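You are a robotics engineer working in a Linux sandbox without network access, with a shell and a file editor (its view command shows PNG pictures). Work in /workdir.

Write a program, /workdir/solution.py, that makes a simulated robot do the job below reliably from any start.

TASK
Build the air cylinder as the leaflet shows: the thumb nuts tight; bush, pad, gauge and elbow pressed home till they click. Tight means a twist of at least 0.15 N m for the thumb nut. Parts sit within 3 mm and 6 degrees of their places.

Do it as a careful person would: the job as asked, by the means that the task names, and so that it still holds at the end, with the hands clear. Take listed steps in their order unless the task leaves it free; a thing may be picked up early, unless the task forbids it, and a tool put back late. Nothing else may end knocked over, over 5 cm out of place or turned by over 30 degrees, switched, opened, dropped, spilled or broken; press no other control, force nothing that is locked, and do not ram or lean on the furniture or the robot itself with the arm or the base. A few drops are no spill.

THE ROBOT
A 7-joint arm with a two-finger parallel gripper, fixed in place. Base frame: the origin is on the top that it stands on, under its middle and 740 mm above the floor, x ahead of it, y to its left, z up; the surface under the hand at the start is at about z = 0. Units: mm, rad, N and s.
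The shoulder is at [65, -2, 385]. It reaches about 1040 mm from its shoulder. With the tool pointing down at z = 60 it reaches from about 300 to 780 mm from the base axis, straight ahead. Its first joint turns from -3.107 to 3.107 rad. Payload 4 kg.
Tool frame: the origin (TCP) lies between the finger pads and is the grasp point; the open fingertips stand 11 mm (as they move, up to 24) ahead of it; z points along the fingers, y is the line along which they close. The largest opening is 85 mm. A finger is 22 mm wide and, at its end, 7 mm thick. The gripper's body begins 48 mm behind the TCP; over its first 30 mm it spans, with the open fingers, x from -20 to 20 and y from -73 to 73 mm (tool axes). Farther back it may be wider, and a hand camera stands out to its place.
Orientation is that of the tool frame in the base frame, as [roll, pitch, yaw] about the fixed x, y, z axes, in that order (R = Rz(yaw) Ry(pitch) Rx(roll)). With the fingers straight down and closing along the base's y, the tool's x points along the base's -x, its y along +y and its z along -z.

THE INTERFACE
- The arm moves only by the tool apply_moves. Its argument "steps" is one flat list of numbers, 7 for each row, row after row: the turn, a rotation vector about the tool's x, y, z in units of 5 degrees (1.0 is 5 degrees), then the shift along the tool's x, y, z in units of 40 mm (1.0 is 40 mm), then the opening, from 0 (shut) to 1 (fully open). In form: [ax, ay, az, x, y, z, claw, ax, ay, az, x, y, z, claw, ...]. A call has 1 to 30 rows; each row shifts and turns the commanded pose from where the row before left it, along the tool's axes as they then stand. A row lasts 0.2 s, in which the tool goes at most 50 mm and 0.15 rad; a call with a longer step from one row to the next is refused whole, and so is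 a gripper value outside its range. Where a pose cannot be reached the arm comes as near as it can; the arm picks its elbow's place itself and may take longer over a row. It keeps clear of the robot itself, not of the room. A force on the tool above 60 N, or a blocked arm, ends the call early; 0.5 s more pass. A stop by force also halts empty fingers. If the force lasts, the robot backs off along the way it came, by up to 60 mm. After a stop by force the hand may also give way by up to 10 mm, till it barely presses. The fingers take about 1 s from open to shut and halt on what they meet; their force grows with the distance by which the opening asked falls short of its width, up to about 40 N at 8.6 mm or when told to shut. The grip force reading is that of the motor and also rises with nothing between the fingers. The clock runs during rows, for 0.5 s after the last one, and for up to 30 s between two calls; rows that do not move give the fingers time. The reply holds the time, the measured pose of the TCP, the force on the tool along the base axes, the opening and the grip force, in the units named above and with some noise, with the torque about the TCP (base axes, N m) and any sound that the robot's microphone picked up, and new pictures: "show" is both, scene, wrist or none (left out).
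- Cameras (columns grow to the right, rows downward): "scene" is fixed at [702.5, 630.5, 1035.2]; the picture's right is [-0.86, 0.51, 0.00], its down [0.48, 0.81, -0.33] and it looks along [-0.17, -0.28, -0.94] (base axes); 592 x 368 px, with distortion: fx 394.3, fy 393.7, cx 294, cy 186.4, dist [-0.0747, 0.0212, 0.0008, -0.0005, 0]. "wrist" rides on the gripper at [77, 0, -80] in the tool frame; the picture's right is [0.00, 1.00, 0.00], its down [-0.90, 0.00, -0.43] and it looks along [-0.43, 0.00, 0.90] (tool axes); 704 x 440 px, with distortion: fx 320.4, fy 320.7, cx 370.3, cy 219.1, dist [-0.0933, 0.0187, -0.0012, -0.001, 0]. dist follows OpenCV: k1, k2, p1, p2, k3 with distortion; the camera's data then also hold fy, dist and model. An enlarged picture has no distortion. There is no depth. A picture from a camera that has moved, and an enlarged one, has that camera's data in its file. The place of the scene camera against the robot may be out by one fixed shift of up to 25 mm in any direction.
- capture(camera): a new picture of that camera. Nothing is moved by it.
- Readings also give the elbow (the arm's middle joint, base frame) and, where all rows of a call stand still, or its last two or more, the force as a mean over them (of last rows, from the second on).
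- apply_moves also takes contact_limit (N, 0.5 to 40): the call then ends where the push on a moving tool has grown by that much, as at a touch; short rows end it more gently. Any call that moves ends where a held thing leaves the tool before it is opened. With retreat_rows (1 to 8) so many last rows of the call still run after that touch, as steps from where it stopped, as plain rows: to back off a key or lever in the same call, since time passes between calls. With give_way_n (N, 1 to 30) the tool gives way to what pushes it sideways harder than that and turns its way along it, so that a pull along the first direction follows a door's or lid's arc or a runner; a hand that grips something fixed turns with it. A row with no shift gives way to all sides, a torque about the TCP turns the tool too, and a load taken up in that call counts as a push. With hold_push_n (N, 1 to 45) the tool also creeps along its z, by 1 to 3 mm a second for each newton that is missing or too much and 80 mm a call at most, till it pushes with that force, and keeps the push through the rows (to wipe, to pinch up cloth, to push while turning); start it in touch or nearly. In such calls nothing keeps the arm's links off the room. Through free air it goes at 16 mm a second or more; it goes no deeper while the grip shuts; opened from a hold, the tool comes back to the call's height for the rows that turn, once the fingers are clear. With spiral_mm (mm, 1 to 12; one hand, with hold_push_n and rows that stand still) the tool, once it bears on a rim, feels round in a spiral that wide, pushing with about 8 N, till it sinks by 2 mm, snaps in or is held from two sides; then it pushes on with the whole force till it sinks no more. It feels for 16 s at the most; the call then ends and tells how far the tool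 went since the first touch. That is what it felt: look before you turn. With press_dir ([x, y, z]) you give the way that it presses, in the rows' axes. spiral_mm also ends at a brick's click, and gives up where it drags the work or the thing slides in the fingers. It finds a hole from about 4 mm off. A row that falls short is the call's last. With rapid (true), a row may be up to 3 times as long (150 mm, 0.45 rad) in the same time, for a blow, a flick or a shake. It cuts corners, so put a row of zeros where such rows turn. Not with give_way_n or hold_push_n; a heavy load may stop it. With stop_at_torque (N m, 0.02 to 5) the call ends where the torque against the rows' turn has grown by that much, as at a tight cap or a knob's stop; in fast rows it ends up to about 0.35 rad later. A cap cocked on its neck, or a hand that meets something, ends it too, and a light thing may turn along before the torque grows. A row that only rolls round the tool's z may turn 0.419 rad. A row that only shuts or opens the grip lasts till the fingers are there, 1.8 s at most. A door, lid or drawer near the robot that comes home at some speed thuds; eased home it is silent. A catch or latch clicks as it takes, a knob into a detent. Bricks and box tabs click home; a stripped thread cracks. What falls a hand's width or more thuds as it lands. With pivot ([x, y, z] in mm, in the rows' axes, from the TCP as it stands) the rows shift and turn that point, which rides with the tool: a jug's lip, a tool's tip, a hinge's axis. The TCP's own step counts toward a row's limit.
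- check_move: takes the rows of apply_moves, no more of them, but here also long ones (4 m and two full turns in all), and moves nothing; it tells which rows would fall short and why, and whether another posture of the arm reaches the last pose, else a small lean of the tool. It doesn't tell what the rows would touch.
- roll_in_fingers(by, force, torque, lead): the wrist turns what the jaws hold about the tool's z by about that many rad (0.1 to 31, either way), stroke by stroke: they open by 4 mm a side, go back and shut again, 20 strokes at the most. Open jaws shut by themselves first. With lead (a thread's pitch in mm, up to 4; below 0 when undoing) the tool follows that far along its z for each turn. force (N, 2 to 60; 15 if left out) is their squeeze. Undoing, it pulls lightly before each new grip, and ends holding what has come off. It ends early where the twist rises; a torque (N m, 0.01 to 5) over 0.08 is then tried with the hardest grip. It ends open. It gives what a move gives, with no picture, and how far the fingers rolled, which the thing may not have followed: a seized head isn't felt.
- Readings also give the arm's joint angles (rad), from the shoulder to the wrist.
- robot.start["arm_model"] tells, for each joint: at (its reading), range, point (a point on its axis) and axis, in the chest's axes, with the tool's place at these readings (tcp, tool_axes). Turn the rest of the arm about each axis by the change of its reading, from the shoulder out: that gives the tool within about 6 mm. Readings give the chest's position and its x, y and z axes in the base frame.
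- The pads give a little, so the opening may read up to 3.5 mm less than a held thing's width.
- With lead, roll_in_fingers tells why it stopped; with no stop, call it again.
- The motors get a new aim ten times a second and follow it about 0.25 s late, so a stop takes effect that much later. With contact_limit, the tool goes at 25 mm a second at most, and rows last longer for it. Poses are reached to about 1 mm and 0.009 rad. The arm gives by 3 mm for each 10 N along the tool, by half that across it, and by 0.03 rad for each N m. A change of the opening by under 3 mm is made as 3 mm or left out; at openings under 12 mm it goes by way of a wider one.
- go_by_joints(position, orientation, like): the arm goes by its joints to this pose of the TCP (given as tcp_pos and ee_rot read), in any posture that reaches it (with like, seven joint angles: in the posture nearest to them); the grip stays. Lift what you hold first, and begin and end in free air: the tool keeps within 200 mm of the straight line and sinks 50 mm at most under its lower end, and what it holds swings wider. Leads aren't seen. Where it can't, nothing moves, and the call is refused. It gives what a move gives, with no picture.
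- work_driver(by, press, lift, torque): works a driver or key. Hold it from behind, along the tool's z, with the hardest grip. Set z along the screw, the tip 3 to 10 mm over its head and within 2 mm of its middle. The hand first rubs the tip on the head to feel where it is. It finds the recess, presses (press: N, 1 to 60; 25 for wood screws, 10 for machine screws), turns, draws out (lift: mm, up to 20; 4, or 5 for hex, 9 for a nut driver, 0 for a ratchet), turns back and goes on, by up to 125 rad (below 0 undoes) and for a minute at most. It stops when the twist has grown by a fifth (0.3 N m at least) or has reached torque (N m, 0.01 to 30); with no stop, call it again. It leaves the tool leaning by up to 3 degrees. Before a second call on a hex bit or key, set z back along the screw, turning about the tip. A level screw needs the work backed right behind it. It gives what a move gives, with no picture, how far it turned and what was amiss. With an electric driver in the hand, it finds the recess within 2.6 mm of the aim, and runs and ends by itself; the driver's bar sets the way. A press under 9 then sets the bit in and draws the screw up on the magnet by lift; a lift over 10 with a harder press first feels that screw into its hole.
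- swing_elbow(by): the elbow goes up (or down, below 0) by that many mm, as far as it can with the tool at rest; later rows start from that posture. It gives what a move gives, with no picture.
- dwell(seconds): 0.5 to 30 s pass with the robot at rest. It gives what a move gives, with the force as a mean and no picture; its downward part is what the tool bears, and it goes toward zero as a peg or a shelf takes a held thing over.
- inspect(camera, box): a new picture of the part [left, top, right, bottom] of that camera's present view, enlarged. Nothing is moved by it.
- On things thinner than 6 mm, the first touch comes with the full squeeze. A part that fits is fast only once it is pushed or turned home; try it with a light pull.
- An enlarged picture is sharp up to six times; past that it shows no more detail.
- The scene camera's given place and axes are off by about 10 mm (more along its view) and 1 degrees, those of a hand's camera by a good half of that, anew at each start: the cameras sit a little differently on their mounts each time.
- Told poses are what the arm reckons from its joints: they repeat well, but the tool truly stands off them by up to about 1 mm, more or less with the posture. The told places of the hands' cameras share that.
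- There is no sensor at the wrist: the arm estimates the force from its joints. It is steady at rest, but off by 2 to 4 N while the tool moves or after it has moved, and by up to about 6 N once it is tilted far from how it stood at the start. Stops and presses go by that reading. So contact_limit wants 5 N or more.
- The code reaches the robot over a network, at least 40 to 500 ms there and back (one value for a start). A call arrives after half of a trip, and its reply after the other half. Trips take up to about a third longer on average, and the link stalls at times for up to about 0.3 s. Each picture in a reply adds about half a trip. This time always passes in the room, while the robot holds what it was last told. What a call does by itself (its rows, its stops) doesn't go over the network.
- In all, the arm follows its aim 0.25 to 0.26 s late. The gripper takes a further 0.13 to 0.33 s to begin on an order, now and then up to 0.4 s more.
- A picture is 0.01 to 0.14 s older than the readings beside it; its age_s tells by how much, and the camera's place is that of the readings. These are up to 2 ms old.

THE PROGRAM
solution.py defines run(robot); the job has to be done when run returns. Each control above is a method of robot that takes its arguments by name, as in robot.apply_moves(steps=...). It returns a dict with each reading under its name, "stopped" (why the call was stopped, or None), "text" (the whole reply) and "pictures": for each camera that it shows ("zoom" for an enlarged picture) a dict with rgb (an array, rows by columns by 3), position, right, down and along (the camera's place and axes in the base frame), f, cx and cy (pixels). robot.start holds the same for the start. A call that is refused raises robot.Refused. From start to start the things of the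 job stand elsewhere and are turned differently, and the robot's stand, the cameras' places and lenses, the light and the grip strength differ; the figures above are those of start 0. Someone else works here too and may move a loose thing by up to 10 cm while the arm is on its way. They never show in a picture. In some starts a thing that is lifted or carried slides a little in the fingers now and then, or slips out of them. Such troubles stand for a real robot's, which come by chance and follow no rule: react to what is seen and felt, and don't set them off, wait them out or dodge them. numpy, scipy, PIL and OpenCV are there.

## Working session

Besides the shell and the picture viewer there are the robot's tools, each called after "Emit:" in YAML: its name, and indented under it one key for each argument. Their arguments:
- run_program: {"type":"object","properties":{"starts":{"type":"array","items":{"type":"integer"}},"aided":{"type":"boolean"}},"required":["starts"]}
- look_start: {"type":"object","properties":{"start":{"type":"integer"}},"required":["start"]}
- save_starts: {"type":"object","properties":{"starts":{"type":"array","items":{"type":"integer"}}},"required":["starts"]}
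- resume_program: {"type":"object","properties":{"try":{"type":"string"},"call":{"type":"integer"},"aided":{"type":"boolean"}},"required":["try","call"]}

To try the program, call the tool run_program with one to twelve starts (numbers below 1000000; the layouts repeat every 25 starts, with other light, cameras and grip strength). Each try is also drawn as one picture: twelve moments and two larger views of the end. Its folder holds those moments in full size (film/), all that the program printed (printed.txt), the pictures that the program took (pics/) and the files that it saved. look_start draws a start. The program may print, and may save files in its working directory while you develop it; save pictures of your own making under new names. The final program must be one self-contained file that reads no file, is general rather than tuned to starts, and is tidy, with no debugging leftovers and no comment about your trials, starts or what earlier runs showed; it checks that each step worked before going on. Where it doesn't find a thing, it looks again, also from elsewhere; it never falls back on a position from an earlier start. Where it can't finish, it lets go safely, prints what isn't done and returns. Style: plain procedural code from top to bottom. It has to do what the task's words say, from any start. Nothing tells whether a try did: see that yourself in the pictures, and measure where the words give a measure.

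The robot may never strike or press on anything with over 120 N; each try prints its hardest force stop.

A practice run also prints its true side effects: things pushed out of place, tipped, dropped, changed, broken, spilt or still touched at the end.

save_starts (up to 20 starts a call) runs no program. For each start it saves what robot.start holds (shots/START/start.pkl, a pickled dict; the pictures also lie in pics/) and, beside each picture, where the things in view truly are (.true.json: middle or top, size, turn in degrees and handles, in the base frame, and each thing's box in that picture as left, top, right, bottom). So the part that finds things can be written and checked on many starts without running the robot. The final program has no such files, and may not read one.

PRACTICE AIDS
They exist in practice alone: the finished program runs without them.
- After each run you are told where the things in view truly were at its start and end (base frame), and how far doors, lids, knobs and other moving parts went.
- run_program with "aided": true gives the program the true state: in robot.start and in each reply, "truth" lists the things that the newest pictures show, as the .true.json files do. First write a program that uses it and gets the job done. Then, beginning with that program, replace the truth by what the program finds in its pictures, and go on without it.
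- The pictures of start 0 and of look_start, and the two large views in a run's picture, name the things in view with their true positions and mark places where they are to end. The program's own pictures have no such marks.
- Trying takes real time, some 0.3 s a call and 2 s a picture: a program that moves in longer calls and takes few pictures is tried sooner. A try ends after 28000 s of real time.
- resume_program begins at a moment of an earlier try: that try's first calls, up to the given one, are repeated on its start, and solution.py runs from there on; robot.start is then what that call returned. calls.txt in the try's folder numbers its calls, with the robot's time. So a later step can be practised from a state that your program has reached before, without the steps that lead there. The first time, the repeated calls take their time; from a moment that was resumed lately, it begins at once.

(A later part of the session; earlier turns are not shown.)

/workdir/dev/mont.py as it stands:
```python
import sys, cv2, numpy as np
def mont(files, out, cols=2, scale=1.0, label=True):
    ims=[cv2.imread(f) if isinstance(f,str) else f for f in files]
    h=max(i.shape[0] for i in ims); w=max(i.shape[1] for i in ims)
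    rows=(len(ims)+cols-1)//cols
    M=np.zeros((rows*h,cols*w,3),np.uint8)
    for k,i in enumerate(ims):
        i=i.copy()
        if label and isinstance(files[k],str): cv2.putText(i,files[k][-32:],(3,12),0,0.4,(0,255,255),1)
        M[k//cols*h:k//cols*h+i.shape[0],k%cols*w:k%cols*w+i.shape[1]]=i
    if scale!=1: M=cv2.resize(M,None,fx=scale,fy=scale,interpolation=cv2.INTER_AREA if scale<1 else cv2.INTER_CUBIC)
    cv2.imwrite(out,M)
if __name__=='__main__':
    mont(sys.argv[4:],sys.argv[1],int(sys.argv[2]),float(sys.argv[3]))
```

```bash
cd /workdir && cat src/p5_plan.py
```

```text
# ---------------------------------------------------------------- planning how to hold a part

LIES = [(0, 0), (0, PI), (PI, 0), (PI, PI)]


def grips(kind):
    """Ways to hold a part: the tool's poses in the part's frame, the widths held, and costs."""
    if ('grips', kind) not in S:
        found, body = [], cloud(kind)
        body = body[body[:, 1] > -19.3] if kind == 'elbow' else body
        for (width, low, high, base), slant in itertools.product(GRIPS[kind], np.radians(np.arange(-180, 180, 15))):
            tip, axis = fingertip(width), np.outer(np.arange(low + 0.25, high, 0.5), Z)
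            boxes = hand_boxes(width + 2)[:11]
            for x, z in itertools.product(np.arange(-9, 10, 3), np.arange(high + 5, low - 6, -1 - (high - low) // 13)):
                T = frame((x, 0, z), Y * slant) @ DOWN @ frame(-tip * Z)
                p = apply(inv(T), axis)
                on = (abs(p[:, 0]) < 10.5) & (p[:, 2] < tip - 0.5) & (p[:, 2] > tip - 30)
                if on.sum() >= 9 and gap(base @ T, boxes, body) > 0.6:
                    cost = 15 / min(on.sum(), 40) + abs(p[on, 0].mean()) / 15 + axis[on, 2].mean() / 150
                    found.append((base @ T, width, cost + (width < 15 and kind == 'elbow')))
        S['grips', kind] = [np.array(column) for column in zip(*found)]
    return S['grips', kind]


def twins(kind, T):
    """The poses in which a part looks as it does at T, starting from one whose y is level if a grip would leave it so."""
    count = dict(cap=4, elbow=1).get(kind, 24)
    if kind == 'elbow' and abs(T[2, 0]) > 0.97:
        T = T @ spin(Z, np.arctan(T[2, 1] / T[2, 0]))
    if count == 24:
        level = np.cross(Z, T[:3, 2]) if abs(T[2, 2]) < 0.995 else S['fixture'][:3, 1]
        T = T @ spin(Z, heading(level @ T[:3, :3]) - PI / 2)
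    return [T @ spin(Z, a) for a in np.arange(count) * 2 * PI / count]


def lowest(kind, T):
    return apply(T, cloud(kind))[:, 2].min()


def site(thing, poses, floor, rises, backs=(), margins=(4,), costs=0.0):
    """A place where a part is to be taken or left.

    The part may have any of the poses. The fingertips stay over the floor, and open by one of the margins. The hand
    needs room higher up by each of the rises, and farther back along its fingers by each of the backs."""
    points = obstacles(poses[0][:3, 3], thing)
    return dict(kind=thing['kind'], poses=np.array(poses), floor=floor, rises=rises, backs=backs, margins=margins, costs=costs,
                points=points[np.linalg.norm(points - poses[0][:3, 3], axis=1) < 480], straight=False)


def site_of(thing):
    kind, T = thing['kind'], thing['pose']
    return site(thing, twins(kind, T), max(0, lowest(kind, T) - 0.5), (0, 25), (15, 35, 60), (7, 3))


def seat_site(thing, seat, yaws=(0,)):
    kind = thing['kind']
    arrives, _, let_go, ends = HEIGHTS[kind]
    poses = [T for yaw in yaws for T in twins(kind, frame((let_go - ends) * Z) @ seat @ spin(Z, yaw))]
    floor = dict(nut=126.5, tube=100.5, ring=100.5, spring=100.5).get(kind, 0)
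    place = site(thing, poses, floor, np.linspace(0, arrives - let_go + 30, 7), costs=np.minimum(6 * np.abs(yaws), 1.5 + 0.3 * np.abs(yaws)))
    return dict(place, straight=kind == 'piston')


def bench(thing):
    """A bare place on the table with room to lean the hand either way across it, and that way's heading."""
    spots_, points = S['bare'][::7], obstacles(S['fixture'][:3, 3], thing)
    room = cKDTree(points[:, :2]).query(spots_[:, :2])[0].clip(0, 110)
    appeal = room - abs(np.linalg.norm(spots_, axis=1) - 540) / 5 - np.linalg.norm(spots_ - S['fixture'][:3, 3], axis=1) / 20
    spots_ = spots_[np.argsort(-appeal - S['dice'].uniform(0, 15, len(appeal)))]
    for spot, skew in itertools.product(spots_[:400:4], (0, 0.4, -0.4)):
        yaw = heading(spot - SHOULDER) + PI / 2 + skew
        tools = [frame(spot + 40 * Z, Z * a) @ spin(Y, -1) @ DOWN for a in (yaw, yaw + PI)]
        if postures(tools)[0].max() < 0.5 and min(gap(T, hand_boxes(50), points) for T in tools) > 25:
            return spot, yaw
    return spots_[0], heading(spots_[0]) + PI / 2


def bench_site(thing, tilt, spot, yaw, lies=LIES):
    """The site for putting a part down at a tilt; one that is laid on its side may be let go just over the table."""
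    kind, poses, costs = thing['kind'], [], []
    for (turn, roll), drop in itertools.product(lies, (0, 2, 4) if tilt % 180 else (0,)):
        R = spin(Z, yaw + turn) @ spin(Y, np.radians(tilt)) @ spin(Z, roll)
        T = placed(R, spot - apply(R, middle(kind)) * (1, 1, 0) + (drop - lowest(kind, R)) * Z)
        poses += [T] if tilt % 180 or kind == 'elbow' else [T @ spin(Z, a + roll / 4) for a in (0, 0.4, 1.6, 2)]
        costs += [0.25 * drop] * (len(poses) - len(costs))
    return site(thing, poses, 0, (0, 25, 60), costs=np.array(costs))


def rough_costs(place):
    """For every grip and every pose of the site: the tool's pose, and a cost from its lean, height and wrist roll."""
    holds, widths, _ = grips(place['kind'])
    tools = place['poses'] @ holds[:, None]
    up = tools[..., 2, :3]
    over = (tools[..., 2, 3] - place['floor'] + up[..., 2] * fingertip(widths)[:, None] - abs(up[..., 0]) * 11
            - abs(up[..., 1]) * (widths[:, None] / 2 + 7 + place['margins'][-1]))
    lean = np.arccos((-up[..., 2]).clip(-1, 1))
    fine = (lean < 1.15) & (over > 1.4)
    if place['straight']:
        fine &= (abs(holds[:, :2, 2:]).max((1, 2)) < 1e-6)[:, None]
    costs = np.full(fine.shape, np.inf)
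    strains, rolls = postures(tools[fine])
    costs[fine] = (place['costs'] + lean ** 2 + 0.7 / over.clip(1))[fine] + strains + 0.05 * rolls ** 2
    for T in S['failed']:
        costs += 5 * ((np.linalg.norm(tools[..., :3, 3] - T[:3, 3], axis=-1) < 30)
                      & ((tools[..., :3, :3] * T[:3, :3]).sum((-1, -2)) > 2.88))
    return tools, costs


def crowding(place, tools, widths):
    """A quick cost for how near to other things the fingers and the camera come at many tool poses."""
    balls = [(x, y, z, 3) for x in (-8, 0, 8) for y in (-6.5, 6.5) for z in (-3, -12)]
    balls += [(0, y, z, r) for y, z, r in ((16, -52, 12), (-16, -52, 12), (35, -100, 19), (-35, -100, 19))]
    balls = np.array(balls + [(80, 0, -117, 14), (-43, 0, -123, 12)], float)
    P = balls[:, :3] + widths[:, None, None] / 2 * np.outer(np.sign(balls[:, 1]), Y) + fingertip(widths)[:, None, None] * Z
    P = P @ tools[:, :3, :3].transpose(0, 2, 1) + tools[:, None, :3, 3]
    room = (cKDTree(place['points']).query(P, distance_upper_bound=32)[0] - balls[:, 3]).min(1)
    return np.where((room > 1) & ((P[:, 12:, 2] - balls[12:, 3]).min(1) > 1), 2.5 / room.clip(1, 10), np.inf)


def checked(place, tool, width):
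    """The true cost of crowding for one tool pose, and the opening with which it is least."""
    way = [frame(rise * Z) @ tool for rise in place['rises']] + [tool @ frame(-back * Z) for back in place['backs']]
    options = []
    for margin in place['margins']:
        boxes, least = np.vstack([hand_boxes(width + 2 * margin), hand_boxes(width)[:2]]), 10
        for number, T in enumerate(way):
            room = min(gap(T, boxes, place['points']), clearance(T, boxes[2:-2], place['points'][:0]))
            least = min(least, room + number if room > 1.2 else 0)
            if not least:
                break
        options.append((2.5 / least + 0.1 * (place['margins'][0] - margin) if least else np.inf, width + 2 * margin))
        if least > 6:
            break
    return min(options)


def best_move(start, end):
    """The cheapest grip that works at both sites, as the width held and the tool pose and opening at each; or None."""
    holds, widths, own = grips(start['kind'])
    sites, openings = (start, end), {}
    tools, rough = zip(*map(rough_costs, sites))
    costs = [c.copy() for c in rough]
    for side in (1, 0):
        k = np.isfinite(costs[side]) & np.isfinite(costs[1 - side].min(1))[:, None]
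        costs[side][k] += crowding(sites[side], tools[side][k], widths[k.nonzero()[0]])
    for _ in range(900):
        totals = own + costs[0].min(1) + costs[1].min(1)
        if np.isinf(totals.min()):
            return None
        g = totals.argmin()
        keys = [(side, g, costs[side][g].argmin()) for side in (0, 1)]
        if all(key in openings for key in keys):
            take, leave = [dict(tool=tools[side][g, i], pose=sites[side]['poses'][i], opening=openings[side, g, i])
                           for side, g, i in keys]
            return dict(take=take, leave=leave, width=widths[g], cost=totals.min())
        side, g, i = next(key for key in keys if key not in openings)
        extra, openings[side, g, i] = checked(sites[side], tools[side][g, i], widths[g])
        costs[side][g, i] = rough[side][g, i] + extra - 0.1
        for side, g, i in openings:
            costs[side][g, i] -= 0.01
    return None


def askew(pose, seat):
    return heading((inv(seat) @ pose)[:3, 0])


def stands_in(thing, seat):
    """Whether a part stands in its seat, though perhaps not yet home or facing the right way."""
    kind, off = thing['kind'], inv(seat) @ thing['pose']
    highest = ENGAGED[kind] - HEIGHTS[kind][3] if kind in ENGAGED else 3
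    return np.hypot(*off[:2, 3]) < 2.5 and -3 < off[2, 3] < highest and off[2, 2] > 0.99


def beside_outlet(hand, pose, side, points):
    """The pose in which the shut fingertips, turned as given, touch one side of the elbow's outlet; None without room."""
    if 'outlet' not in S:
        S['outlet'] = skin(SHAPES['elbow'][:4], 1.5)[0]
    boxes, T = hand_boxes(0), placed(hand, apply(pose, (0, -18, 23.5))) @ frame(-fingertip(0) * Z)
    push = 1e-9 - side * pose[:3, 0] @ T[:3, :3]
    a, b = ((end - apply(inv(T) @ pose, S['outlet'])) / push for end in (boxes[1, 0], boxes[0, 1]))
    near, far = np.minimum(a, b).max(1), np.maximum(a, b)
    last = far[np.where(far.min(1) > near, far.min(1), -np.inf).argmax()]
    way = [frame(side * last.min() * pose[:3, 0] + rise * Z) @ T for rise in (0, 20, 40)]
    fine = abs(push[last.argmin()]) > 0.55 and postures(way)[0].max() < 1 and all(gap(T, boxes, points) > 2 for T in way)
    return way[0] if fine else None


def swivel_stroke(elbow, seat, yaw):
    """The longest way along which the fingertips can push the outlet of the elbow in its port from a yaw to the front."""
    side, points, longest = np.sign(yaw), obstacles(seat[:3, 3], elbow), []
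    poses = [seat @ spin(Z, side * k * PI / 12) for k in range(int(abs(yaw) * 12 / PI + 1.7), -1, -1)]
    for lean, bearing, twist in itertools.product((0.15, 0.3, 0.43), (0, -0.6, 0.6, -PI / 2), np.arange(4) * PI / 2):
        hand = seat @ spin(Z, bearing) @ spin(Y, lean) @ spin(Z, twist) @ DOWN
        way = list(itertools.takewhile(lambda T: T is not None, (beside_outlet(hand, pose, side, points) for pose in poses)))
        if len(way) > max(2, len(longest)) and not any(np.allclose(T, way[0]) for T in S['failed']):
            longest = way
        if len(longest) == len(poses):
            break
    return longest


def port_site(elbow, seat):
    """The elbow may go into its port facing any way from which it can then be brought to the front."""
    if 'yaws' not in S:
        S['yaws'] = [0, -PI / 12, PI / 12] + [yaw for side in (1, -1) for yaw in itertools.takewhile(
            lambda yaw: swivel_stroke(elbow, seat, yaw), side * np.arange(2, 13) * PI / 12)]
    if stands_in(elbow, seat):
        off = abs(askew(elbow['pose'], seat))
        return seat_site(elbow, seat, [0] + [yaw for yaw in np.arange(-12, 12) * PI / 12 if 0 < abs(yaw) < off - 0.15])
    return seat_site(elbow, seat, S['yaws'])


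def handy_lies(elbow, port, spot):
    """The ways in which the elbow can lie at a spot so that one grip takes it from there into its port."""
    pose, lies = elbow['pose'], []
    for lie in LIES:
        elbow['pose'] = bench_site(elbow, 94, *spot, [lie])['poses'][0]
        lies += [lie] if best_move(site_of(elbow), port) else []
    elbow['pose'] = pose
    return lies


def plan_move(thing, seat):
    """The next move for a part: to its seat if one grip will do, else to where it is handier to take."""
    kind, start, end = thing['kind'], site_of(thing), None
    if seat is not None:
        yaw = askew(thing['pose'], seat)
        way = kind == 'elbow' and stands_in(thing, seat) and abs(yaw) > 0.3 and swivel_stroke(thing, seat, yaw)
        if way:
            return dict(to='front', way=way, side=np.sign(yaw))
        end = port_site(thing, seat) if kind == 'elbow' else seat_site(thing, seat)
        move = best_move(start, end)
        if move:
            return dict(move, to='port' if kind == 'elbow' and abs(askew(move['leave']['pose'], seat)) > 0.01 else 'seat')
    spots_ = [bench(thing) for _ in range(3 if kind == 'elbow' and end else 1)]
    lies, spot = max(((handy_lies(thing, end, spot) if len(spots_) > 1 else LIES, spot) for spot in spots_), key=lambda o: len(o[0]))
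    for tilt in dict(elbow=[94, 180], cap=[0], piston=[0, 98]).get(kind, [0, 90, 180]):
        move = best_move(start, bench_site(thing, tilt, *spot, lies if tilt == 94 and lies else LIES))
        if move:
            return dict(move, to='bench')
    poses = [spin(Z, yaw) @ placed(T, (0, 0, 0)) for yaw in np.arange(12) * PI / 6 for T in start['poses'][::6]]
    move = best_move(start, site(thing, [placed(R, spot[0] - lowest(kind, R) * Z) for R in poses], 0, (0, 25, 60)))
    return move and dict(move, to='bench')


def fingertips_on(point, shift, points):
    """The most upright pose of the shut fingertips on a point from which they have room to make a shift; or None."""
    boxes, options = hand_boxes(0), [(-np.inf, None)]
    for lean, bearing, twist in itertools.product(np.arange(7) * 0.19, np.arange(24) * PI / 12, np.arange(4) * PI / 2):
        R = spin(Z, bearing) @ spin(Y, lean) @ spin(Z, twist) @ DOWN
        T = placed(R, point) @ frame(np.sign(R[2, :3].round(3)) * (11, 6.8, 0) - fingertip(0) * Z)
        way = [frame(step) @ T for step in (0 * Z, shift / 2, shift, 25 * Z)]
        if 1 - lean > max(merit_ for merit_, _ in options) and postures(way)[0].max() < 0.5:
            room = min(gap(U, boxes, points) for U in way)
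            options += [(min(room, 6) / 6 - lean, T)] if room > 0.4 and not any(np.allclose(T, U, atol=0.1) for U in S['failed']) else []
    return max(options, key=lambda option: option[0])[1]


def plan_drag(thing):
    """How the fingertips, pressed on a part that no grip reaches, can draw it to a handier place."""
    pose, body = thing['pose'], apply(thing['pose'], cloud(thing['kind']))
    centre, points, offers = body.mean(0), obstacles(body.mean(0), thing), []
    walls, bare = cKDTree(points[points[:, 2] > body[:, 2].min() + 3]), cKDTree(S['bare'])
    for way, length in itertools.product(circle(20), (45, 90)):
        rooms = [walls.query(body + step * way)[0].min() for step in (0, 5, *range(15, length + 1, 15))]
        end = centre + length * way
        if min(rooms) > min(2, rooms[0] - 0.5):
            offers.append((min(rooms[-1], 50) - max(0, np.linalg.norm(end) - 750) / 2 - bare.query(end)[0] / 2 - length / 5, length * way))
    crest, moves = body[body[:, 2] > body[np.linalg.norm((body - centre)[:, :2], axis=1) < 14, 2].max() - 1], []
    for _, shift in sorted(offers, key=lambda offer: -offer[0])[:10]:
        near = crest[np.argsort(np.linalg.norm(crest - centre + 4 * unit(shift), axis=1))[:3]]
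        tool = fingertips_on(near.mean(0), shift, points)
        if tool is not None:
            thing['pose'] = frame(shift) @ pose
            handy, thing['pose'] = plan_move(thing, None), pose
            moves.insert(0 if handy else len(moves), dict(to='open', tool=tool, shift=shift))
            if handy:
                break
    return moves[0] if moves else None
```

```bash
cd /workdir && cat src/p6_hand.py
```

```text
# ---------------------------------------------------------------- looking closely

def two_views(point, size):
    """Pictures of a point from two sides."""
    views, outward = [], heading(point - SHOULDER)
    side = 1 if S['joints'][6] > 0 else -1
    bearing = outward + side * (0.8 if np.linalg.norm(point[:2]) < 700 else 1.5)
    for slope in (0.8, 0.45):
        if look_from(point, Z + slope * spin(Z, bearing)[:3, 0], 170 + 0.6 * size):
            views.append(picture(point, size))
            bearing = heading(camera(views[-1])[:3, 3] - point)
        bearing -= np.sign(wrap(bearing - outward) + 1e-9) * (1.7 if np.linalg.norm(point[:2]) < 700 else -1.7)
    return views


def settled(kind, T, views):
    """The pose with its better end up, and set exactly on end if it nearly is."""
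    if kind in EITHER_END_UP and T[2, 2] < 0:
        T = T @ frame(height(kind) * Z, PI * X)
    if abs(T[2, 2]) > np.cos(0.03 + 1.2 / np.ptp(cloud(kind), axis=0).max()):
        centre = apply(T, middle(kind))
        T = frame(centre) @ swing(T[:3, 2], Z * np.sign(T[2, 2])) @ frame(-centre) @ T
        T = fit(views, SHAPES[kind], T, (2, 2, 2, 1e-4, 1e-4, 0.1), middle(kind), (0.8, 0.5))[0]
    return T


def locate(thing):
    """Measures a loose part where it was last seen, or finds it near there; returns whether it did."""
    kind, point = thing['kind'], apply(thing['pose'], Z * height(thing['kind']) / 2)
    others = [t for t in S['things'] if t is not thing]
    for size, radius in ((70 + height(kind), 30 + height(kind) / 2), (340, 170)):
        views = two_views(point, size)
        if not views:
            continue
        found = search(kind, views, spots(views, point, radius), 3) + [rate(kind, thing['pose'], views)]
        found = [f for f in found if not any(overlap(kind, f[1], t['kind'], t['pose']) for t in others)]
        score, T = max(found, key=lambda f: f[0], default=(0, None))
        keep(f"locate{_D['calls']}", views=views, kind=kind, found=found)
        note('locate', kind, size, [round(float(f[0]), 2) for f in sorted(found, key=lambda f: -f[0])[:4]])
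        if score > (0.8 if kind == 'barrel' else 1.0):
            thing['pose'] = settled(kind, T, views)
            note('  at', thing['pose'][:3, 3], 'tilt', np.degrees(angle_between(T[:3, 2], Z)), 'low', lowest(kind, thing['pose']), 'moved', apply(T, Z * height(kind) / 2) - point)
            if radius < 170 and np.linalg.norm(apply(T, Z * height(kind) / 2) - point) < 25:
                return True
            return locate(thing)
    return False


def measure_load():
    """Measures how the held part sits in the fingers; returns the picture."""
    thing = S['held']
    kind, grip = thing['kind'], thing['grip']
    view = picture(apply(S['tool'] @ grip, Z * height(kind) / 2), 75 + 0.8 * np.ptp(cloud(kind), axis=0).max())
    own = dict(view, tool=np.eye(4))
    slack = (0.1 if kind == 'spring' else 1, 0.2, 2, 0.004, 0.05, 0.1 if kind == 'cap' else 0.004)
    pivot = apply(inv(grip), Z * (fingertip(S['width']) - 6))
    first = fit([own], SHAPES[kind], grip, slack, pivot)
    guess = climb(kind, np.array([grip] * 8), [own], (3, 0.3, 4), (0.01, 0.15, 0.1 if kind == 'cap' else 0.01), 12)[0][0]
    second = fit([own], SHAPES[kind], guess, slack, pivot)
    T, agreement = second if second[1] > first[1] + 0.04 + 0.015 * np.linalg.norm((second[0] - grip)[:3, 3]) else first
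    keep(f"load{_D['calls']}", views=[view], kind=kind, grip=grip, found=T)
    note('load', kind, first[1], second[1], 'shift', apply(T, pivot) - apply(grip, pivot), 'turn', np.degrees(turn_of(T @ inv(grip))), 'w', S['width'])
    if agreement > 0.35:
        thing['grip'] = T
    return view


def built():
    """The fixture with the parts that are fitted."""
    return [s for t in S['things'] if t['fitted'] for s in moved(SHAPES[t['kind']], t['pose'])]


def drift(views, screens=()):
    """The small shift that puts the fixture and what is fitted to it where these pictures show them."""
    T, agreement = fit(views, built(), np.eye(4), (1, 1, 0.3, 1e-4, 1e-4, 1e-4), S['fixture'][:3, 3], (1.5, 0.8, 0.5), screens)
    note('drift', apply(T, S['fixture'][:3, 3]) - S['fixture'][:3, 3], agreement)
    return T


# ---------------------------------------------------------------- taking and leaving

def raised(T, by):
    return frame(by * Z) @ T


def set_opening(opening):
    follow([], opening, rest=1)


def pick(thing, move):
    """Grips the part and lifts it; returns whether it is in the hand."""
    kind, take = thing['kind'], move['take']
    before = take['tool'] @ frame(-60 * Z)
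    if not reach(before, take['opening'], 2, take['tool']):
        note('no way to', before[:3, 3])
        S['failed'].append(take['tool'])
        return False
    view = picture(apply(take['pose'], Z * height(kind) / 2), 60 + np.ptp(cloud(kind), axis=0).max())
    T, agreement = fit([view], SHAPES[kind], thing['pose'], (2, 2, 0.2, 1e-3, 1e-3, 1e-3), middle(kind))
    shift = (T - thing['pose'])[:3, 3]
    note('pick', kind, 'agree', agreement, 'merit', merit(kind, T[None], [view])[0], 'shift', shift, 'open', take['opening'])
    if agreement < 0.3 or np.linalg.norm(shift) > 3:
        return False
    goal = frame(shift) @ take['tool']
    follow([goal @ frame(-25 * Z)], rest=1)
    follow([goal], rest=1, contact_limit=8)
    short = (inv(S['tool']) @ goal)[2, 3]
    if short > 2.5:
        tips = [(x, y, fingertip(S['width'])) for x in (-8, 0, 8) for y in (-S['width'] / 2 - 4, S['width'] / 2 + 4)]
        S['clutter'] = np.vstack([S['clutter'], apply(S['tool'], tips)])
        follow([before])
        return False
    grip = inv(take['tool']) @ take['pose']
    grip[[0, 2], 3] = (inv(S['tool']) @ frame(shift) @ take['pose'])[[0, 2], 3]
    set_opening(0)
    note('gripped', S['width'], 'of', move['width'], 'off', (inv(goal) @ S['tool'])[:3, 3], _D['reply']['finger_force'])
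    if not -4.5 < S['width'] - move['width'] < 2.5:
        S['failed'].append(take['tool'])
        set_opening(take['opening'])
        follow([before])
        return False
    S['held'] = thing
    thing.update(grip=grip, width=S['width'], source=take)
    if follow([raised(S['tool'], 12)], stride=5, contact_limit=20):
        let_go(take['opening'], 40)
        return False
    follow([raised(S['tool'], 14), raised(S['tool'], 14) @ frame(-30 * Z)], stride=15)
    return True


def unload():
    """Notes that the held part stays where it now is."""
    thing, S['held'] = S['held'], None
    if thing:
        thing['pose'] = S['tool'] @ thing['grip']


def let_go(opening, by):
    """Opens the fingers and raises the hand."""
    unload()
    set_opening(opening)
    follow([raised(S['tool'], 12)], stride=6)
    follow([raised(S['tool'], by)])


def steer(goal):
    """Brings the tool to a pose close by as exactly as the arm allows."""
    for _ in range(3):
        follow([goal], stride=15, rest=1)
        if np.linalg.norm((S['tool'] - goal)[:3, 3]) < 0.45:
            break


def put_down(thing, leave):
    """Sets the held part on the table."""
    above = raised(leave['tool'], 25)
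    if not reach(above, None, 2, leave['tool']):
        S['failed'].append(leave['tool'])
        raise RuntimeError('there is no way to put the part down')
    measure_load()
    goal = leave['pose'] @ inv(thing['grip'])
    steer(raised(goal, 10))
    follow([raised(goal, -0.5)], rest=1, contact_limit=6)
    let_go(leave['opening'], 50)


def downward():
    """Straight down, in the tool's axes."""
    return (-S['tool'][2, :3]).tolist()


def drag(thing, tool, shift):
    """Draws a part over the table under the shut fingertips."""
    S['failed'].append(tool)
    if reach(raised(tool, 25), 0, 1, tool):
        steer(raised(tool, 8))
        follow([raised(tool, -5)], stride=3, rest=1, contact_limit=6)
        follow([], rest=4, hold_push_n=7, press_dir=downward())
        note('drag from', (S['tool'] - tool)[:3, 3], S['force'], shift)
        follow([frame(shift) @ S['tool']], stride=3, contact_limit=18)
        note('dragged', (S['tool'] - tool)[:3, 3], S['force'])
        thing['pose'] = frame((S['tool'] - tool)[:3, 3] * (0.8, 0.8, 0)) @ thing['pose']
        follow([raised(S['tool'], 30)], stride=8)


# ---------------------------------------------------------------- fitting and fastening

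def insert(thing, leave, push):
    """Lines the held part up over its seat and lowers it till it meets something; returns the seat as it then sees it."""
    kind = thing['kind']
    arrives, enters, stops, _ = HEIGHTS[kind]
    pose, engaged = raised(leave['pose'], -stops), ENGAGED.get(kind, stops + 1.7)
    if reach(raised(pose, arrives) @ inv(thing['grip']), None, 1, leave['tool']):
        if arrives > enters + 20:
            measure_load()
        for attempt in range(5):
            steer(raised(pose, enters + 7) @ inv(thing['grip']))
            view = measure_load()
            here = drift([view], moved(SHAPES[kind], S['tool'] @ thing['grip'])) @ pose
            here = frame(0.4 * attempt * spin(Z, 2.4 * attempt)[:3, 0]) @ here
            steer(raised(here, enters + 4) @ inv(thing['grip']))
            note('lined', (S['tool'] @ thing['grip'] - raised(here, enters + 4))[:3, 3], 'F', S['force'])
            follow([raised(here, stops - 1) @ inv(thing['grip'])], stride=4, rest=1, contact_limit=8)
            note('lowered to', level(here), 'of', stops, 'off', (S['tool'] @ thing['grip'] - here)[:2, 3], 'F', S['force'])
            if level(here) > engaged and kind in PRESSED and (attempt or arrives < 50):
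                follow([], rest=3, hold_push_n=push, spiral_mm=4, press_dir=downward())
                note('spiral to', level(here), 'off', (S['tool'] @ thing['grip'] - here)[:2, 3], _brief(_D['reply']))
            if level(here) < engaged:
                return here
            follow([raised(S['tool'], max(0, enters + 3 - level(here)))], stride=8)
    S['failed'].append(leave['tool'])
    raise RuntimeError(f'the {kind} was not brought into its seat')


def level(base):
    """How high the held part's foot is over a pose."""
    return (inv(base) @ S['tool'] @ S['held']['grip'])[2, 3]


def roll_rows(by, pace, opening):
    count = int(abs(by) / pace) + 1
    return [0, 0, float(np.degrees(by / count)) / 5, 0, 0, 0, opening / WIDEST] * count


def free_roll(most):
    """How far, up to a limit, the arm can roll the tool from where it stands."""
    for by in np.linspace(most, 0, 7):
        if arm_follows([S['tool'] @ spin(Z, a) for a in np.linspace(0, by, 12)]):
            return by
    return 0.0


def on_nut(place, yaw):
    """The tool's pose for holding a nut whose foot is at that place, with the knuckles over the piston rod."""
    tips = max(place[2] + 10.5, S['fixture'][2, 3] + 127.5)
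    return frame((*place[:2], tips + fingertip(22)), Z * yaw) @ DOWN


def take_hold(nut):
    """Sets the open fingers round a nut on its rod and rolls them back; returns how far they can roll from there."""
    place, points = nut['pose'][:3, 3], obstacles(nut['pose'][:3, 3], nut)
    tools = [on_nut(place, yaw) for yaw in np.arange(12) * PI / 6]
    strains, rolls = postures(tools)
    for k in np.argsort(strains + abs(rolls))[:5]:
        if gap(tools[k], hand_boxes(31), points) > 1 and reach(raised(tools[k], 45), 31, 1, tools[k]):
            steer(raised(tools[k], 16))
            if follow([tools[k]], stride=5, contact_limit=10):
                continue
            ahead = free_roll(1.8)
            back = free_roll(ahead - 3.6)
            call('apply_moves', steps=roll_rows(back, 0.4, 31))
            if ahead - back > 1.2:
                return ahead - back
    raise RuntimeError('a nut cannot be reached')


def run_down(nut):
    """Spins a nut down its rod by the turns that it has left to go, stroke by stroke, in a light grip."""
    count = int(2 * PI * nut['turns'] / take_hold(nut)) + 1
    by = 2 * PI * nut['turns'] / count
    for stroke in range(count):
        lead = PITCH * by / (2 * PI)
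        sink = S['tool'][2, 3] - on_nut(nut['pose'][:3, 3] - lead * Z, 0)[2, 3]
        rows = roll_rows(0, 1, 31) + roll_rows(-by * (stroke > 0), 0.4, 31) + [0, 0, 0, 0, 0, float(sink) / 80, 31 / WIDEST]
        stopped = call('apply_moves', steps=rows + roll_rows(0, 1, 19) + roll_rows(by, 0.4, 19))['stopped']
        note('stroke', by, S['tool'][:3, 3], S['width'], S['force'], S['joints'])
        if stopped or S['width'] < 20.3:
            break
        nut.update(pose=raised(nut['pose'], -lead), turns=nut['turns'] - by / (2 * PI))
    let_go(31, 35)
    if nut['turns'] > 0.01:
        raise RuntimeError('the nut did not run down')


def tighten(nut):
    """Turns a nut in the hardest grip till it resists time after time with the twist wanted; returns the strokes taken."""
    stroke = min(take_hold(nut), 2.8)
    start = on_nut(nut['pose'][:3, 3], heading(S['tool'][:3, 0]))
    for strokes in range(1, 8):
        steer(start)
        set_opening(0)
        follow([S['tool'] @ spin(Z, stroke - 1)], stop_at_torque=2.5 * TIGHT)
        note('  turned', stroke, bool(_D['reply']['stopped']), _D['reply']['torque'][2], S['width'], _D['reply']['finger_force'])
        resisted = 0
        for _ in range(4):
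            call('dwell', seconds=1.5)
            resisted += bool(call('apply_moves', steps=roll_rows(0.25, 0.06, 0), stop_at_torque=TIGHT)['stopped'])
        note('  resisted', resisted, [n for n in _high(call('capture', camera='wrist')) if abs(n[0][0] - nut['pose'][0, 3]) + abs(n[0][1] - nut['pose'][1, 3]) < 9])
        set_opening(31)
        if resisted >= 3:
            break
    let_go(31, 35)
    return strokes


def swivel(elbow, way, side):
    """Pushes the outlet of the elbow, which stands loose in its port, round with the shut fingertips."""
    if not reach(raised(way[0], 40), 0, 1, way[0]):
        S['failed'].append(way[0])
        return
    steer(raised(way[0], 16))
    if follow(way[:1], stride=4, rest=1, contact_limit=8):
        S['failed'].append(way[0])
    else:
        stopped = follow(way[1:], stride=3, rest=2, contact_limit=12)
        note('swivelled', len(way), stopped, (S['tool'] - way[-1])[:3, 3], S['force'])
        nearest = np.argmin([np.linalg.norm(T - S['tool']) for T in way])
        follow([way[max(0, nearest - 1)]], stride=3)
        elbow['pose'] = elbow['pose'] @ spin(Z, -side * max(0, nearest - 1) * PI / 12)
    follow([raised(S['tool'], 40)], stride=10)


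def snapped():
    return 'snap' in S['heard'] or 'click' in S['heard']


def press_home(thing):
    """Presses a part that sits in its seat straight down with the fingertips, till it snaps in."""
    opening = 15 if thing['kind'] == 'bush' else 0
    top = apply(thing['pose'], Z * height(thing['kind']))
    points, boxes = obstacles(top, thing), hand_boxes(opening)
    yaws, slants = np.array(list(itertools.product(np.arange(24) * PI / 12, (0, -0.15, 0.15, -0.35, 0.35)))).T
    tools = [frame(top, Z * yaw) @ DOWN @ spin(Y, slant) @ frame((9 * np.sign(slant), 0, -fingertip(opening)))
             for yaw, slant in zip(yaws, slants)]
    room = np.array([min(gap(raised(T, rise), boxes[2:], points) for rise in (-5, 10, 30)) for T in tools])
    strains, rolls = postures(tools)
    for k in np.argsort(strains + 0.05 * rolls ** 2 + 4 / room.clip(0.1, 12) + 8 * abs(slants))[:4]:
        if room[k] > 1.5 and reach(raised(tools[k], 45), opening, 1, tools[k]):
            steer(raised(tools[k], 6))
            follow([raised(tools[k], -9)], stride=3, contact_limit=8)
            note('touch', (S['tool'] - tools[k])[:3, 3], S['force'], 'room', room[k], 'slant', slants[k])
            follow([], rest=15, hold_push_n=42, press_dir=downward())
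            note('pressed', (S['tool'] - tools[k])[:3, 3], _brief(_D['reply']))
            follow([raised(S['tool'], 8)], stride=4)
            follow([raised(tools[k], 45)], stride=15)
            if snapped():
                return True
    return False


def seen_off(kind, seat):
    """The part's pose against its seat, as pictures show it; None if they do not show it there."""
    for size in (110 + height(kind) / 2, 190):
        views = two_views(apply(seat, Z * height(kind) / 2), size)
        T, agreement = fit(views, SHAPES[kind], seat, (1, 1, 2, 0.02, 0.02, 0.08), middle(kind), screens=built())
        score = agreement + merit(kind, T[None], views)[0]
        keep(f"check_{kind}{_D['calls']}", views=views, kind=kind, seat=seat)
        note('check', kind, len(views), score, (inv(seat) @ T)[:3, 3], np.degrees(turn_of(inv(seat) @ T)))
        if score > 0.6:
            return inv(seat) @ T
    return None
```

```bash
cd /workdir && cat src/p9_run.py dev/hook.py; cat dev/env.py
```

```text
# ---------------------------------------------------------------- the job

def prepare(robot):
    """Finds the fixture and measures the camera's place on the hand."""
    S.clear()
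    lens = robot.start['pictures']['wrist']
    take_readings(robot.start)
    mount = inv(S['tool']) @ camera_pose(lens)
    S.update({'told mount': mount}, robot=robot, arm=robot.start['arm_model'], lens=lens, mount=mount, opening=WIDEST,
             held=None, swung=False, things=[], mistaken=[], failed=[], heard='', room=skin(STAND, 12)[0], clutter=np.zeros((0, 3)), table=280,
             dice=np.random.default_rng(0))
    unfold_arm()
    scene = robot.start['pictures']['scene']
    furnish(facing_leaflet(upright(find_fixture(scene)), scene))
    straighten_arm()
    S['table'] = 150
    furnish(facing_ports(*calibrate(S['fixture'])))
    S['things'] = [dict(kind='fixture', pose=S['fixture'], fitted=True)]


def seat_of(kind, number=0):
    x, y = RODS[number] if kind == 'nut' else dict(gauge=(-76, 0), elbow=(76, 0)).get(kind, (0, 0))
    return S['fixture'] @ frame((x, y, HEIGHTS[kind][3]))


def loose(kinds):
    """The loose parts of these kinds, the nearest to the fixture first."""
    return sorted((t for t in S['things'] if t['kind'] in kinds and not t['fitted']),
                  key=lambda t: np.linalg.norm((t['pose'] - S['fixture'])[:2, 3]))


def apart(a, b):
    return cKDTree(apply(a['pose'], cloud(a['kind']))).query(apply(b['pose'], cloud(b['kind'])))[0].min()


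def free_hand():
    """Puts down a part that is still held: where it was taken, or else on a bare place."""
    thing = S['held']
    if thing is None:
        return
    leave = thing['source']
    if any(T is leave['tool'] for T in S['failed']):
        spot, R = bench(thing)[0], placed(leave['pose'], (0, 0, 0))
        pose = placed(spin(Z, heading(spot - SHOULDER) - heading(leave['pose'][:3, 3] - SHOULDER)) @ R,
                      spot - lowest(thing['kind'], R) * Z)
        leave = dict(leave, pose=pose, tool=pose @ inv(thing['grip']))
    put_down(thing, leave)


def move_aside(thing):
    """Puts a loose part on a bare place."""
    for _ in range(7):
        try:
            free_hand()
            move = locate(thing) and (plan_move(thing, None) or plan_drag(thing))
            if not move:
                return
            if move['to'] == 'open':
                drag(thing, move['tool'], move['shift'])
            elif pick(thing, move):
                return put_down(thing, move['leave'])
        except RuntimeError as trouble:
            print(f'Trying again: {trouble}.')
            note('TROUBLE', trouble)


def make_room():
    """Moves parts that lean on an earlier one, or that the growing cylinder would put out of reach."""
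    for thing in loose(ORDER[1:]):
        kind, known = thing['kind'], S['things']
        earlier = ORDER[:ORDER.index(kind) + 4 * (kind == 'nut')]
        in_the_way = any(apart(thing, t) < 4 and abs(thing['pose'][2, 2]) < 0.99 and kind == 'piston' for t in loose(earlier))
        if not in_the_way and np.linalg.norm((thing['pose'] - S['fixture'])[:2, 3]) < 140:
            S['things'] = [t for t in known if t is thing or t['kind'] not in earlier]
            S['things'] += [dict(kind=k, pose=seat_of(k, earlier[:i].count(k)), fitted=True) for i, k in enumerate(earlier)]
            move = plan_move(thing, None)
            S['things'], in_the_way = known, not move or move['cost'] > 5
        note('room', kind, in_the_way)
        if in_the_way:
            move_aside(thing)


def next_move(kind, seat):
    """Finds a loose part of this kind, if need be by looking round afresh, and plans its next move (None if in its seat)."""
    for skew in (None, 0.9, -0.9):
        if skew is not None:
            take_stock(survey(skew))
            S['mistaken'] = []
        for thing in loose([kind]):
            if not locate(thing):
                S['mistaken'].append((kind, thing['pose']))
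                continue
            if stands_in(thing, seat) and (kind != 'elbow' or abs(askew(thing['pose'], seat)) < 0.06):
                return thing, None
            move = plan_move(thing, seat)
            for other in [t for t in loose(ORDER) if not move and t is not thing and apart(thing, t) < 45]:
                move_aside(other)
                move = plan_move(thing, seat)
                if move:
                    break
            move = move or plan_drag(thing)
            if move:
                note('plan', move['to'], move.get('cost'), move.get('width'), [round(np.degrees(angle_between(move[k]['tool'][:3, 2], -Z))) for k in ('take', 'leave') if k in move], np.degrees(askew(thing['pose'], seat)))
                return thing, move
    raise LookupError(f'no {kind} was found within reach')


def fasten(thing, seat):
    """Spins or presses a part that stands in its seat; returns whether it is then seen to sit right."""
    kind = thing['kind']
    if kind == 'nut':
        thing['pose'] = placed(seat, [*thing['pose'][:2, 3], seat[2, 3] + 0.1 + PITCH * thing.setdefault('turns', 0)])
        if thing['turns'] > 0.1:
            run_down(thing)
    if kind == 'elbow' and not snapped():
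        off = seen_off(kind, raised(seat, 3))
        if off is None or abs(turn_of(off)[2]) > 0.06:
            return False
    if kind in PRESSED and not press_home(thing):
        return False
    off = seen_off(kind, seat)
    if kind == 'nut' and off is not None and off[2, 3] > 1.5:
        thing['turns'] = (off[2, 3] - 0.7) / PITCH
        return False
    return off is not None and (abs(off[2, 3]) < 3 or kind in PRESSED)


def fit_part(kind, seat):
    """Brings one part into its seat, by way of the table if it has to be turned over or taken anew."""
    S['heard'], S['failed'] = '', []
    for _ in range(14):
        try:
            free_hand()
            thing, move = next_move(kind, seat)
            if move and move['to'] == 'front':
                swivel(thing, move['way'], move['side'])
            elif move and move['to'] == 'open':
                drag(thing, move['tool'], move['shift'])
            elif move:
                if not pick(thing, move):
                    continue
                if move['to'] == 'bench':
                    put_down(thing, move['leave'])
                    continue
                S['heard'], thing['turns'] = '', FREE_TURNS
                base = insert(thing, move['leave'], 12 if move['to'] == 'seat' else 5)
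                let_go(move['leave']['opening'], HEIGHTS[kind][0] - level(base) + 20)
                keep(f"in_{kind}{_D['calls']}", move=move)
            if (move is None or move['to'] == 'seat') and fasten(thing, seat):
                thing.update(pose=placed(seat, [*thing['pose'][:2, 3], seat[2, 3]]) if kind == 'nut' else seat, fitted=True)
                return
        except RuntimeError as trouble:
            print(f'Trying again: {trouble}.')
            note('TROUBLE', trouble)
    raise LookupError(f'the {kind} would not go into its place')


def tighten_nuts():
    """Tightens the nuts crosswise, round after round, till none of them takes more than one stroke."""
    nuts = [t for t in S['things'] if t['kind'] == 'nut' and t['fitted']]
    for rounds in range(1, 7):
        if max([tighten(nut) for nut in nuts]) == 1 and rounds >= 3:
            return True
    return False


def give_up():
    """Sets down whatever is held and draws the hand clear."""
    for _ in range(2):
        try:
            free_hand()
        except RuntimeError as trouble:
            print(f'Trying again: {trouble}.')
    if S['held']:
        follow([raised(S['tool'], -S['tool'][2, 3])], stride=5, contact_limit=6)
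        let_go(S['width'] + 12, 40)


def run(robot):
    left, tight = list(ORDER), False
    try:
        prepare(robot)
        views = survey()
        learn_colours(views)
        take_stock(views)
        S['table'] = 0
        keep('survey', views=views)
        make_room()
        while left:
            kind = left[0]
            fit_part(kind, seat_of(kind, ORDER.count(kind) - left.count(kind)))
            keep(f"done_{kind}{_D['calls']}")
            left.pop(0)
            if kind == 'nut' and 'nut' not in left:
                tight = tighten_nuts()
    except (LookupError, RuntimeError, robot.Refused) as trouble:
        note(_tb.format_exc())
        print(f'Stopped: {trouble}.')
        give_up()
    left += [] if tight else ['tightening the thumb nuts']
    print(f"Not done: {', '.join(left)}." if left else 'The air cylinder is built.')

# ---- development hook
import pickle as _pk, time as _tm, traceback as _tb
np.set_printoptions(suppress=True, precision=1, linewidth=200)
cv2.setNumThreads(1)
_D = dict(calls=0, truth={}, log=open('log.txt', 'w'), clock=0)
def _fmt(a):
    return ' '.join(f'{x:.2f}' if isinstance(x, (float, np.floating)) else str(x) for x in a)
def note(*a):
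    print(f"[{_D['calls']} {_D['clock']:.0f}s]", _fmt(a), file=_D['log'], flush=True)
def _strip(x):
    if isinstance(x, dict): return {k: _strip(v) for k, v in x.items() if k != 'coarse'}
    if isinstance(x, list): return [_strip(v) for v in x]
    return x
def keep(name, **data):
    st = {k: v for k, v in S.items() if isinstance(k, str) and k not in ('robot', 'odds') and (k not in ('room', 'clutter', 'bare', 'lens') or not name.startswith(('locate', 'load', 'check')))}
    st['odds_views'] = None
    if not name.startswith(('locate', 'load', 'check')): st['odds'] = S.get('odds')
    _pk.dump(dict(S=st, truth=_D['truth'], calls=_D['calls'], **_strip(data)), open(f"{name}.pkl", 'wb'))
def _brief(r):
    return ' '.join(l for l in r['text'].split('\n') if l.split(':')[0] not in ('clock','ee_rot','joint angles','elbow','chest position','chest axes','wrist_force',"joints allow a turn about the tool's z of") and not l.startswith('truth'))[:700]
def _high(r):
    return [(t['centre'],t['tilt'],t['yaw']) for t in r.get('truth') or [] if t['name']=='thumb nut' and t['centre'][2]>100]
_call = call
def call(control, **kw):
    r = _call(control, **kw)
    _D['calls'] += 1; _D['clock'] = r.get('clock', _D['clock'])
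    for t in r.get('truth') or []:
        key = t['name'] if t['name'] != 'thumb nut' else (t['name'], *[round(c / 6) for c in t['centre']])
        _D['truth'][key] = t
    if 'joint angles' in r:
        _D['q'] = r['joint angles']
        if (r['stopped'] and 'as much as was asked' not in r['stopped']) or control == 'go_by_joints' or 'sound' in r['text'] or 'click' in r['text'] or 'short' in r['text']:
            note('  <', control, r['stopped'], 'q', np.array(r['joint angles']), 'F', S['force'], '|', ' '.join(l for l in r['text'].split('\n') if l.split(':')[0] not in ('clock','tcp_pos','ee_rot','wrist_force','torque','grip_width','finger_force','joint angles','elbow','chest position','chest axes') and not l.startswith('truth'))[:300])
    _D['reply'] = r
    return r
_run = run
def run(robot):
    t = _tm.time()
    try:
        _run(robot)
    except Exception:
        note(_tb.format_exc()); print(_tb.format_exc()[-100:])
    note('end real', _tm.time() - t, 'cpu', _tm.process_time())
import sys,pickle,glob,json,time,os
sys.path.insert(0,'/workdir/dev')
for _f in sorted(glob.glob('/workdir/src/p*.py')): exec(compile(open(_f).read(),_f,'exec'))
from mont import mont
np.set_printoptions(suppress=True,precision=2,linewidth=170)
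def note(*a): pass
S['dice']=np.random.default_rng(0); S['failed']=[]
def draw(v,items,k=1,step=1.5,img=None):
    im=cv2.resize(v['rgb'][...,::-1].copy(),None,fx=k,fy=k,interpolation=cv2.INTER_CUBIC) if img is None else img
    for shape,T,*col in items:
        C=inv(camera(v))@T
        P,_=outline(shape,inv(C)[:3,3],step)
        for u in (project(v,apply(C,P))+.5)*k-.5:
            if abs(u).max()<4000: cv2.circle(im,(int(u[0]*16),int(u[1]*16)),9,col[0] if col else (255,0,255),-1,cv2.LINE_AA,4)
    return im
def crop(v,items,P,size,out=300,step=1.5):
    Pc=apply(inv(camera(v)),P); k=out/(size*v['f']/Pc[2]); u=project(v,Pc)
    A=np.array([[k,0,out/2-k*u[0]],[0,k,out/2-k*u[1]]])
    w=dict(v,rgb=cv2.warpAffine(v['rgb'],A,(out,out),flags=cv2.INTER_CUBIC if k>1 else cv2.INTER_AREA),f=v['f']*k,centre=v['centre']*k+A[:,2])
    return draw(w,items,1,step)
KIND={'clear barrel':'barrel','piston':'piston','stop tube':'tube','bumper ring':'ring','return spring':'spring','front cap':'cap','thumb nut':'nut','guide bush':'bush','rod pad':'pad','small gauge':'gauge','port elbow':'elbow'}
def load(k):
    d=pickle.load(open(f'/workdir/data/{k}.pkl' if isinstance(k,int) else k,'rb')); S.update(d['S']); S['dice']=np.random.default_rng(0)
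    d['true']=[(KIND[t['name']],np.array(t['centre']),t['tilt'],t['yaw'],t['foot_top_z']) for t in d['truth'].values() if t['name'] in KIND]
    if 'views' in d: learn_colours(d['views'])
    return d
def state(run,name):
    run=glob.glob(f'/workdir/runs/{run}*')[0] if not run.startswith('/') else run
    base=sorted(glob.glob(run+'/survey.pkl')+glob.glob(run+'/done_*.pkl'))
    if base: S.update(pickle.load(open(base[0],'rb'))['S'])
    d=pickle.load(open(f'{run}/{name}.pkl','rb')); S.update(d['S']); S['dice']=np.random.default_rng(0); S['heard']=''; S.setdefault('failed',[])
    return d
def ik_to(goal):
    j=S['joints'].copy()
    for g in between(S['tool'],goal,60):
        for _ in range(3):
            T,points,axes=links(j); J=np.c_[np.cross(axes,T[:3,3]-points),axes].T
            j=j+J.T@np.linalg.solve(J@J.T+1e-6*np.eye(6),np.r_[(g-T)[:3,3],turn_of(g@inv(T))])
    S['joints'],S['tool']=j,goal
```

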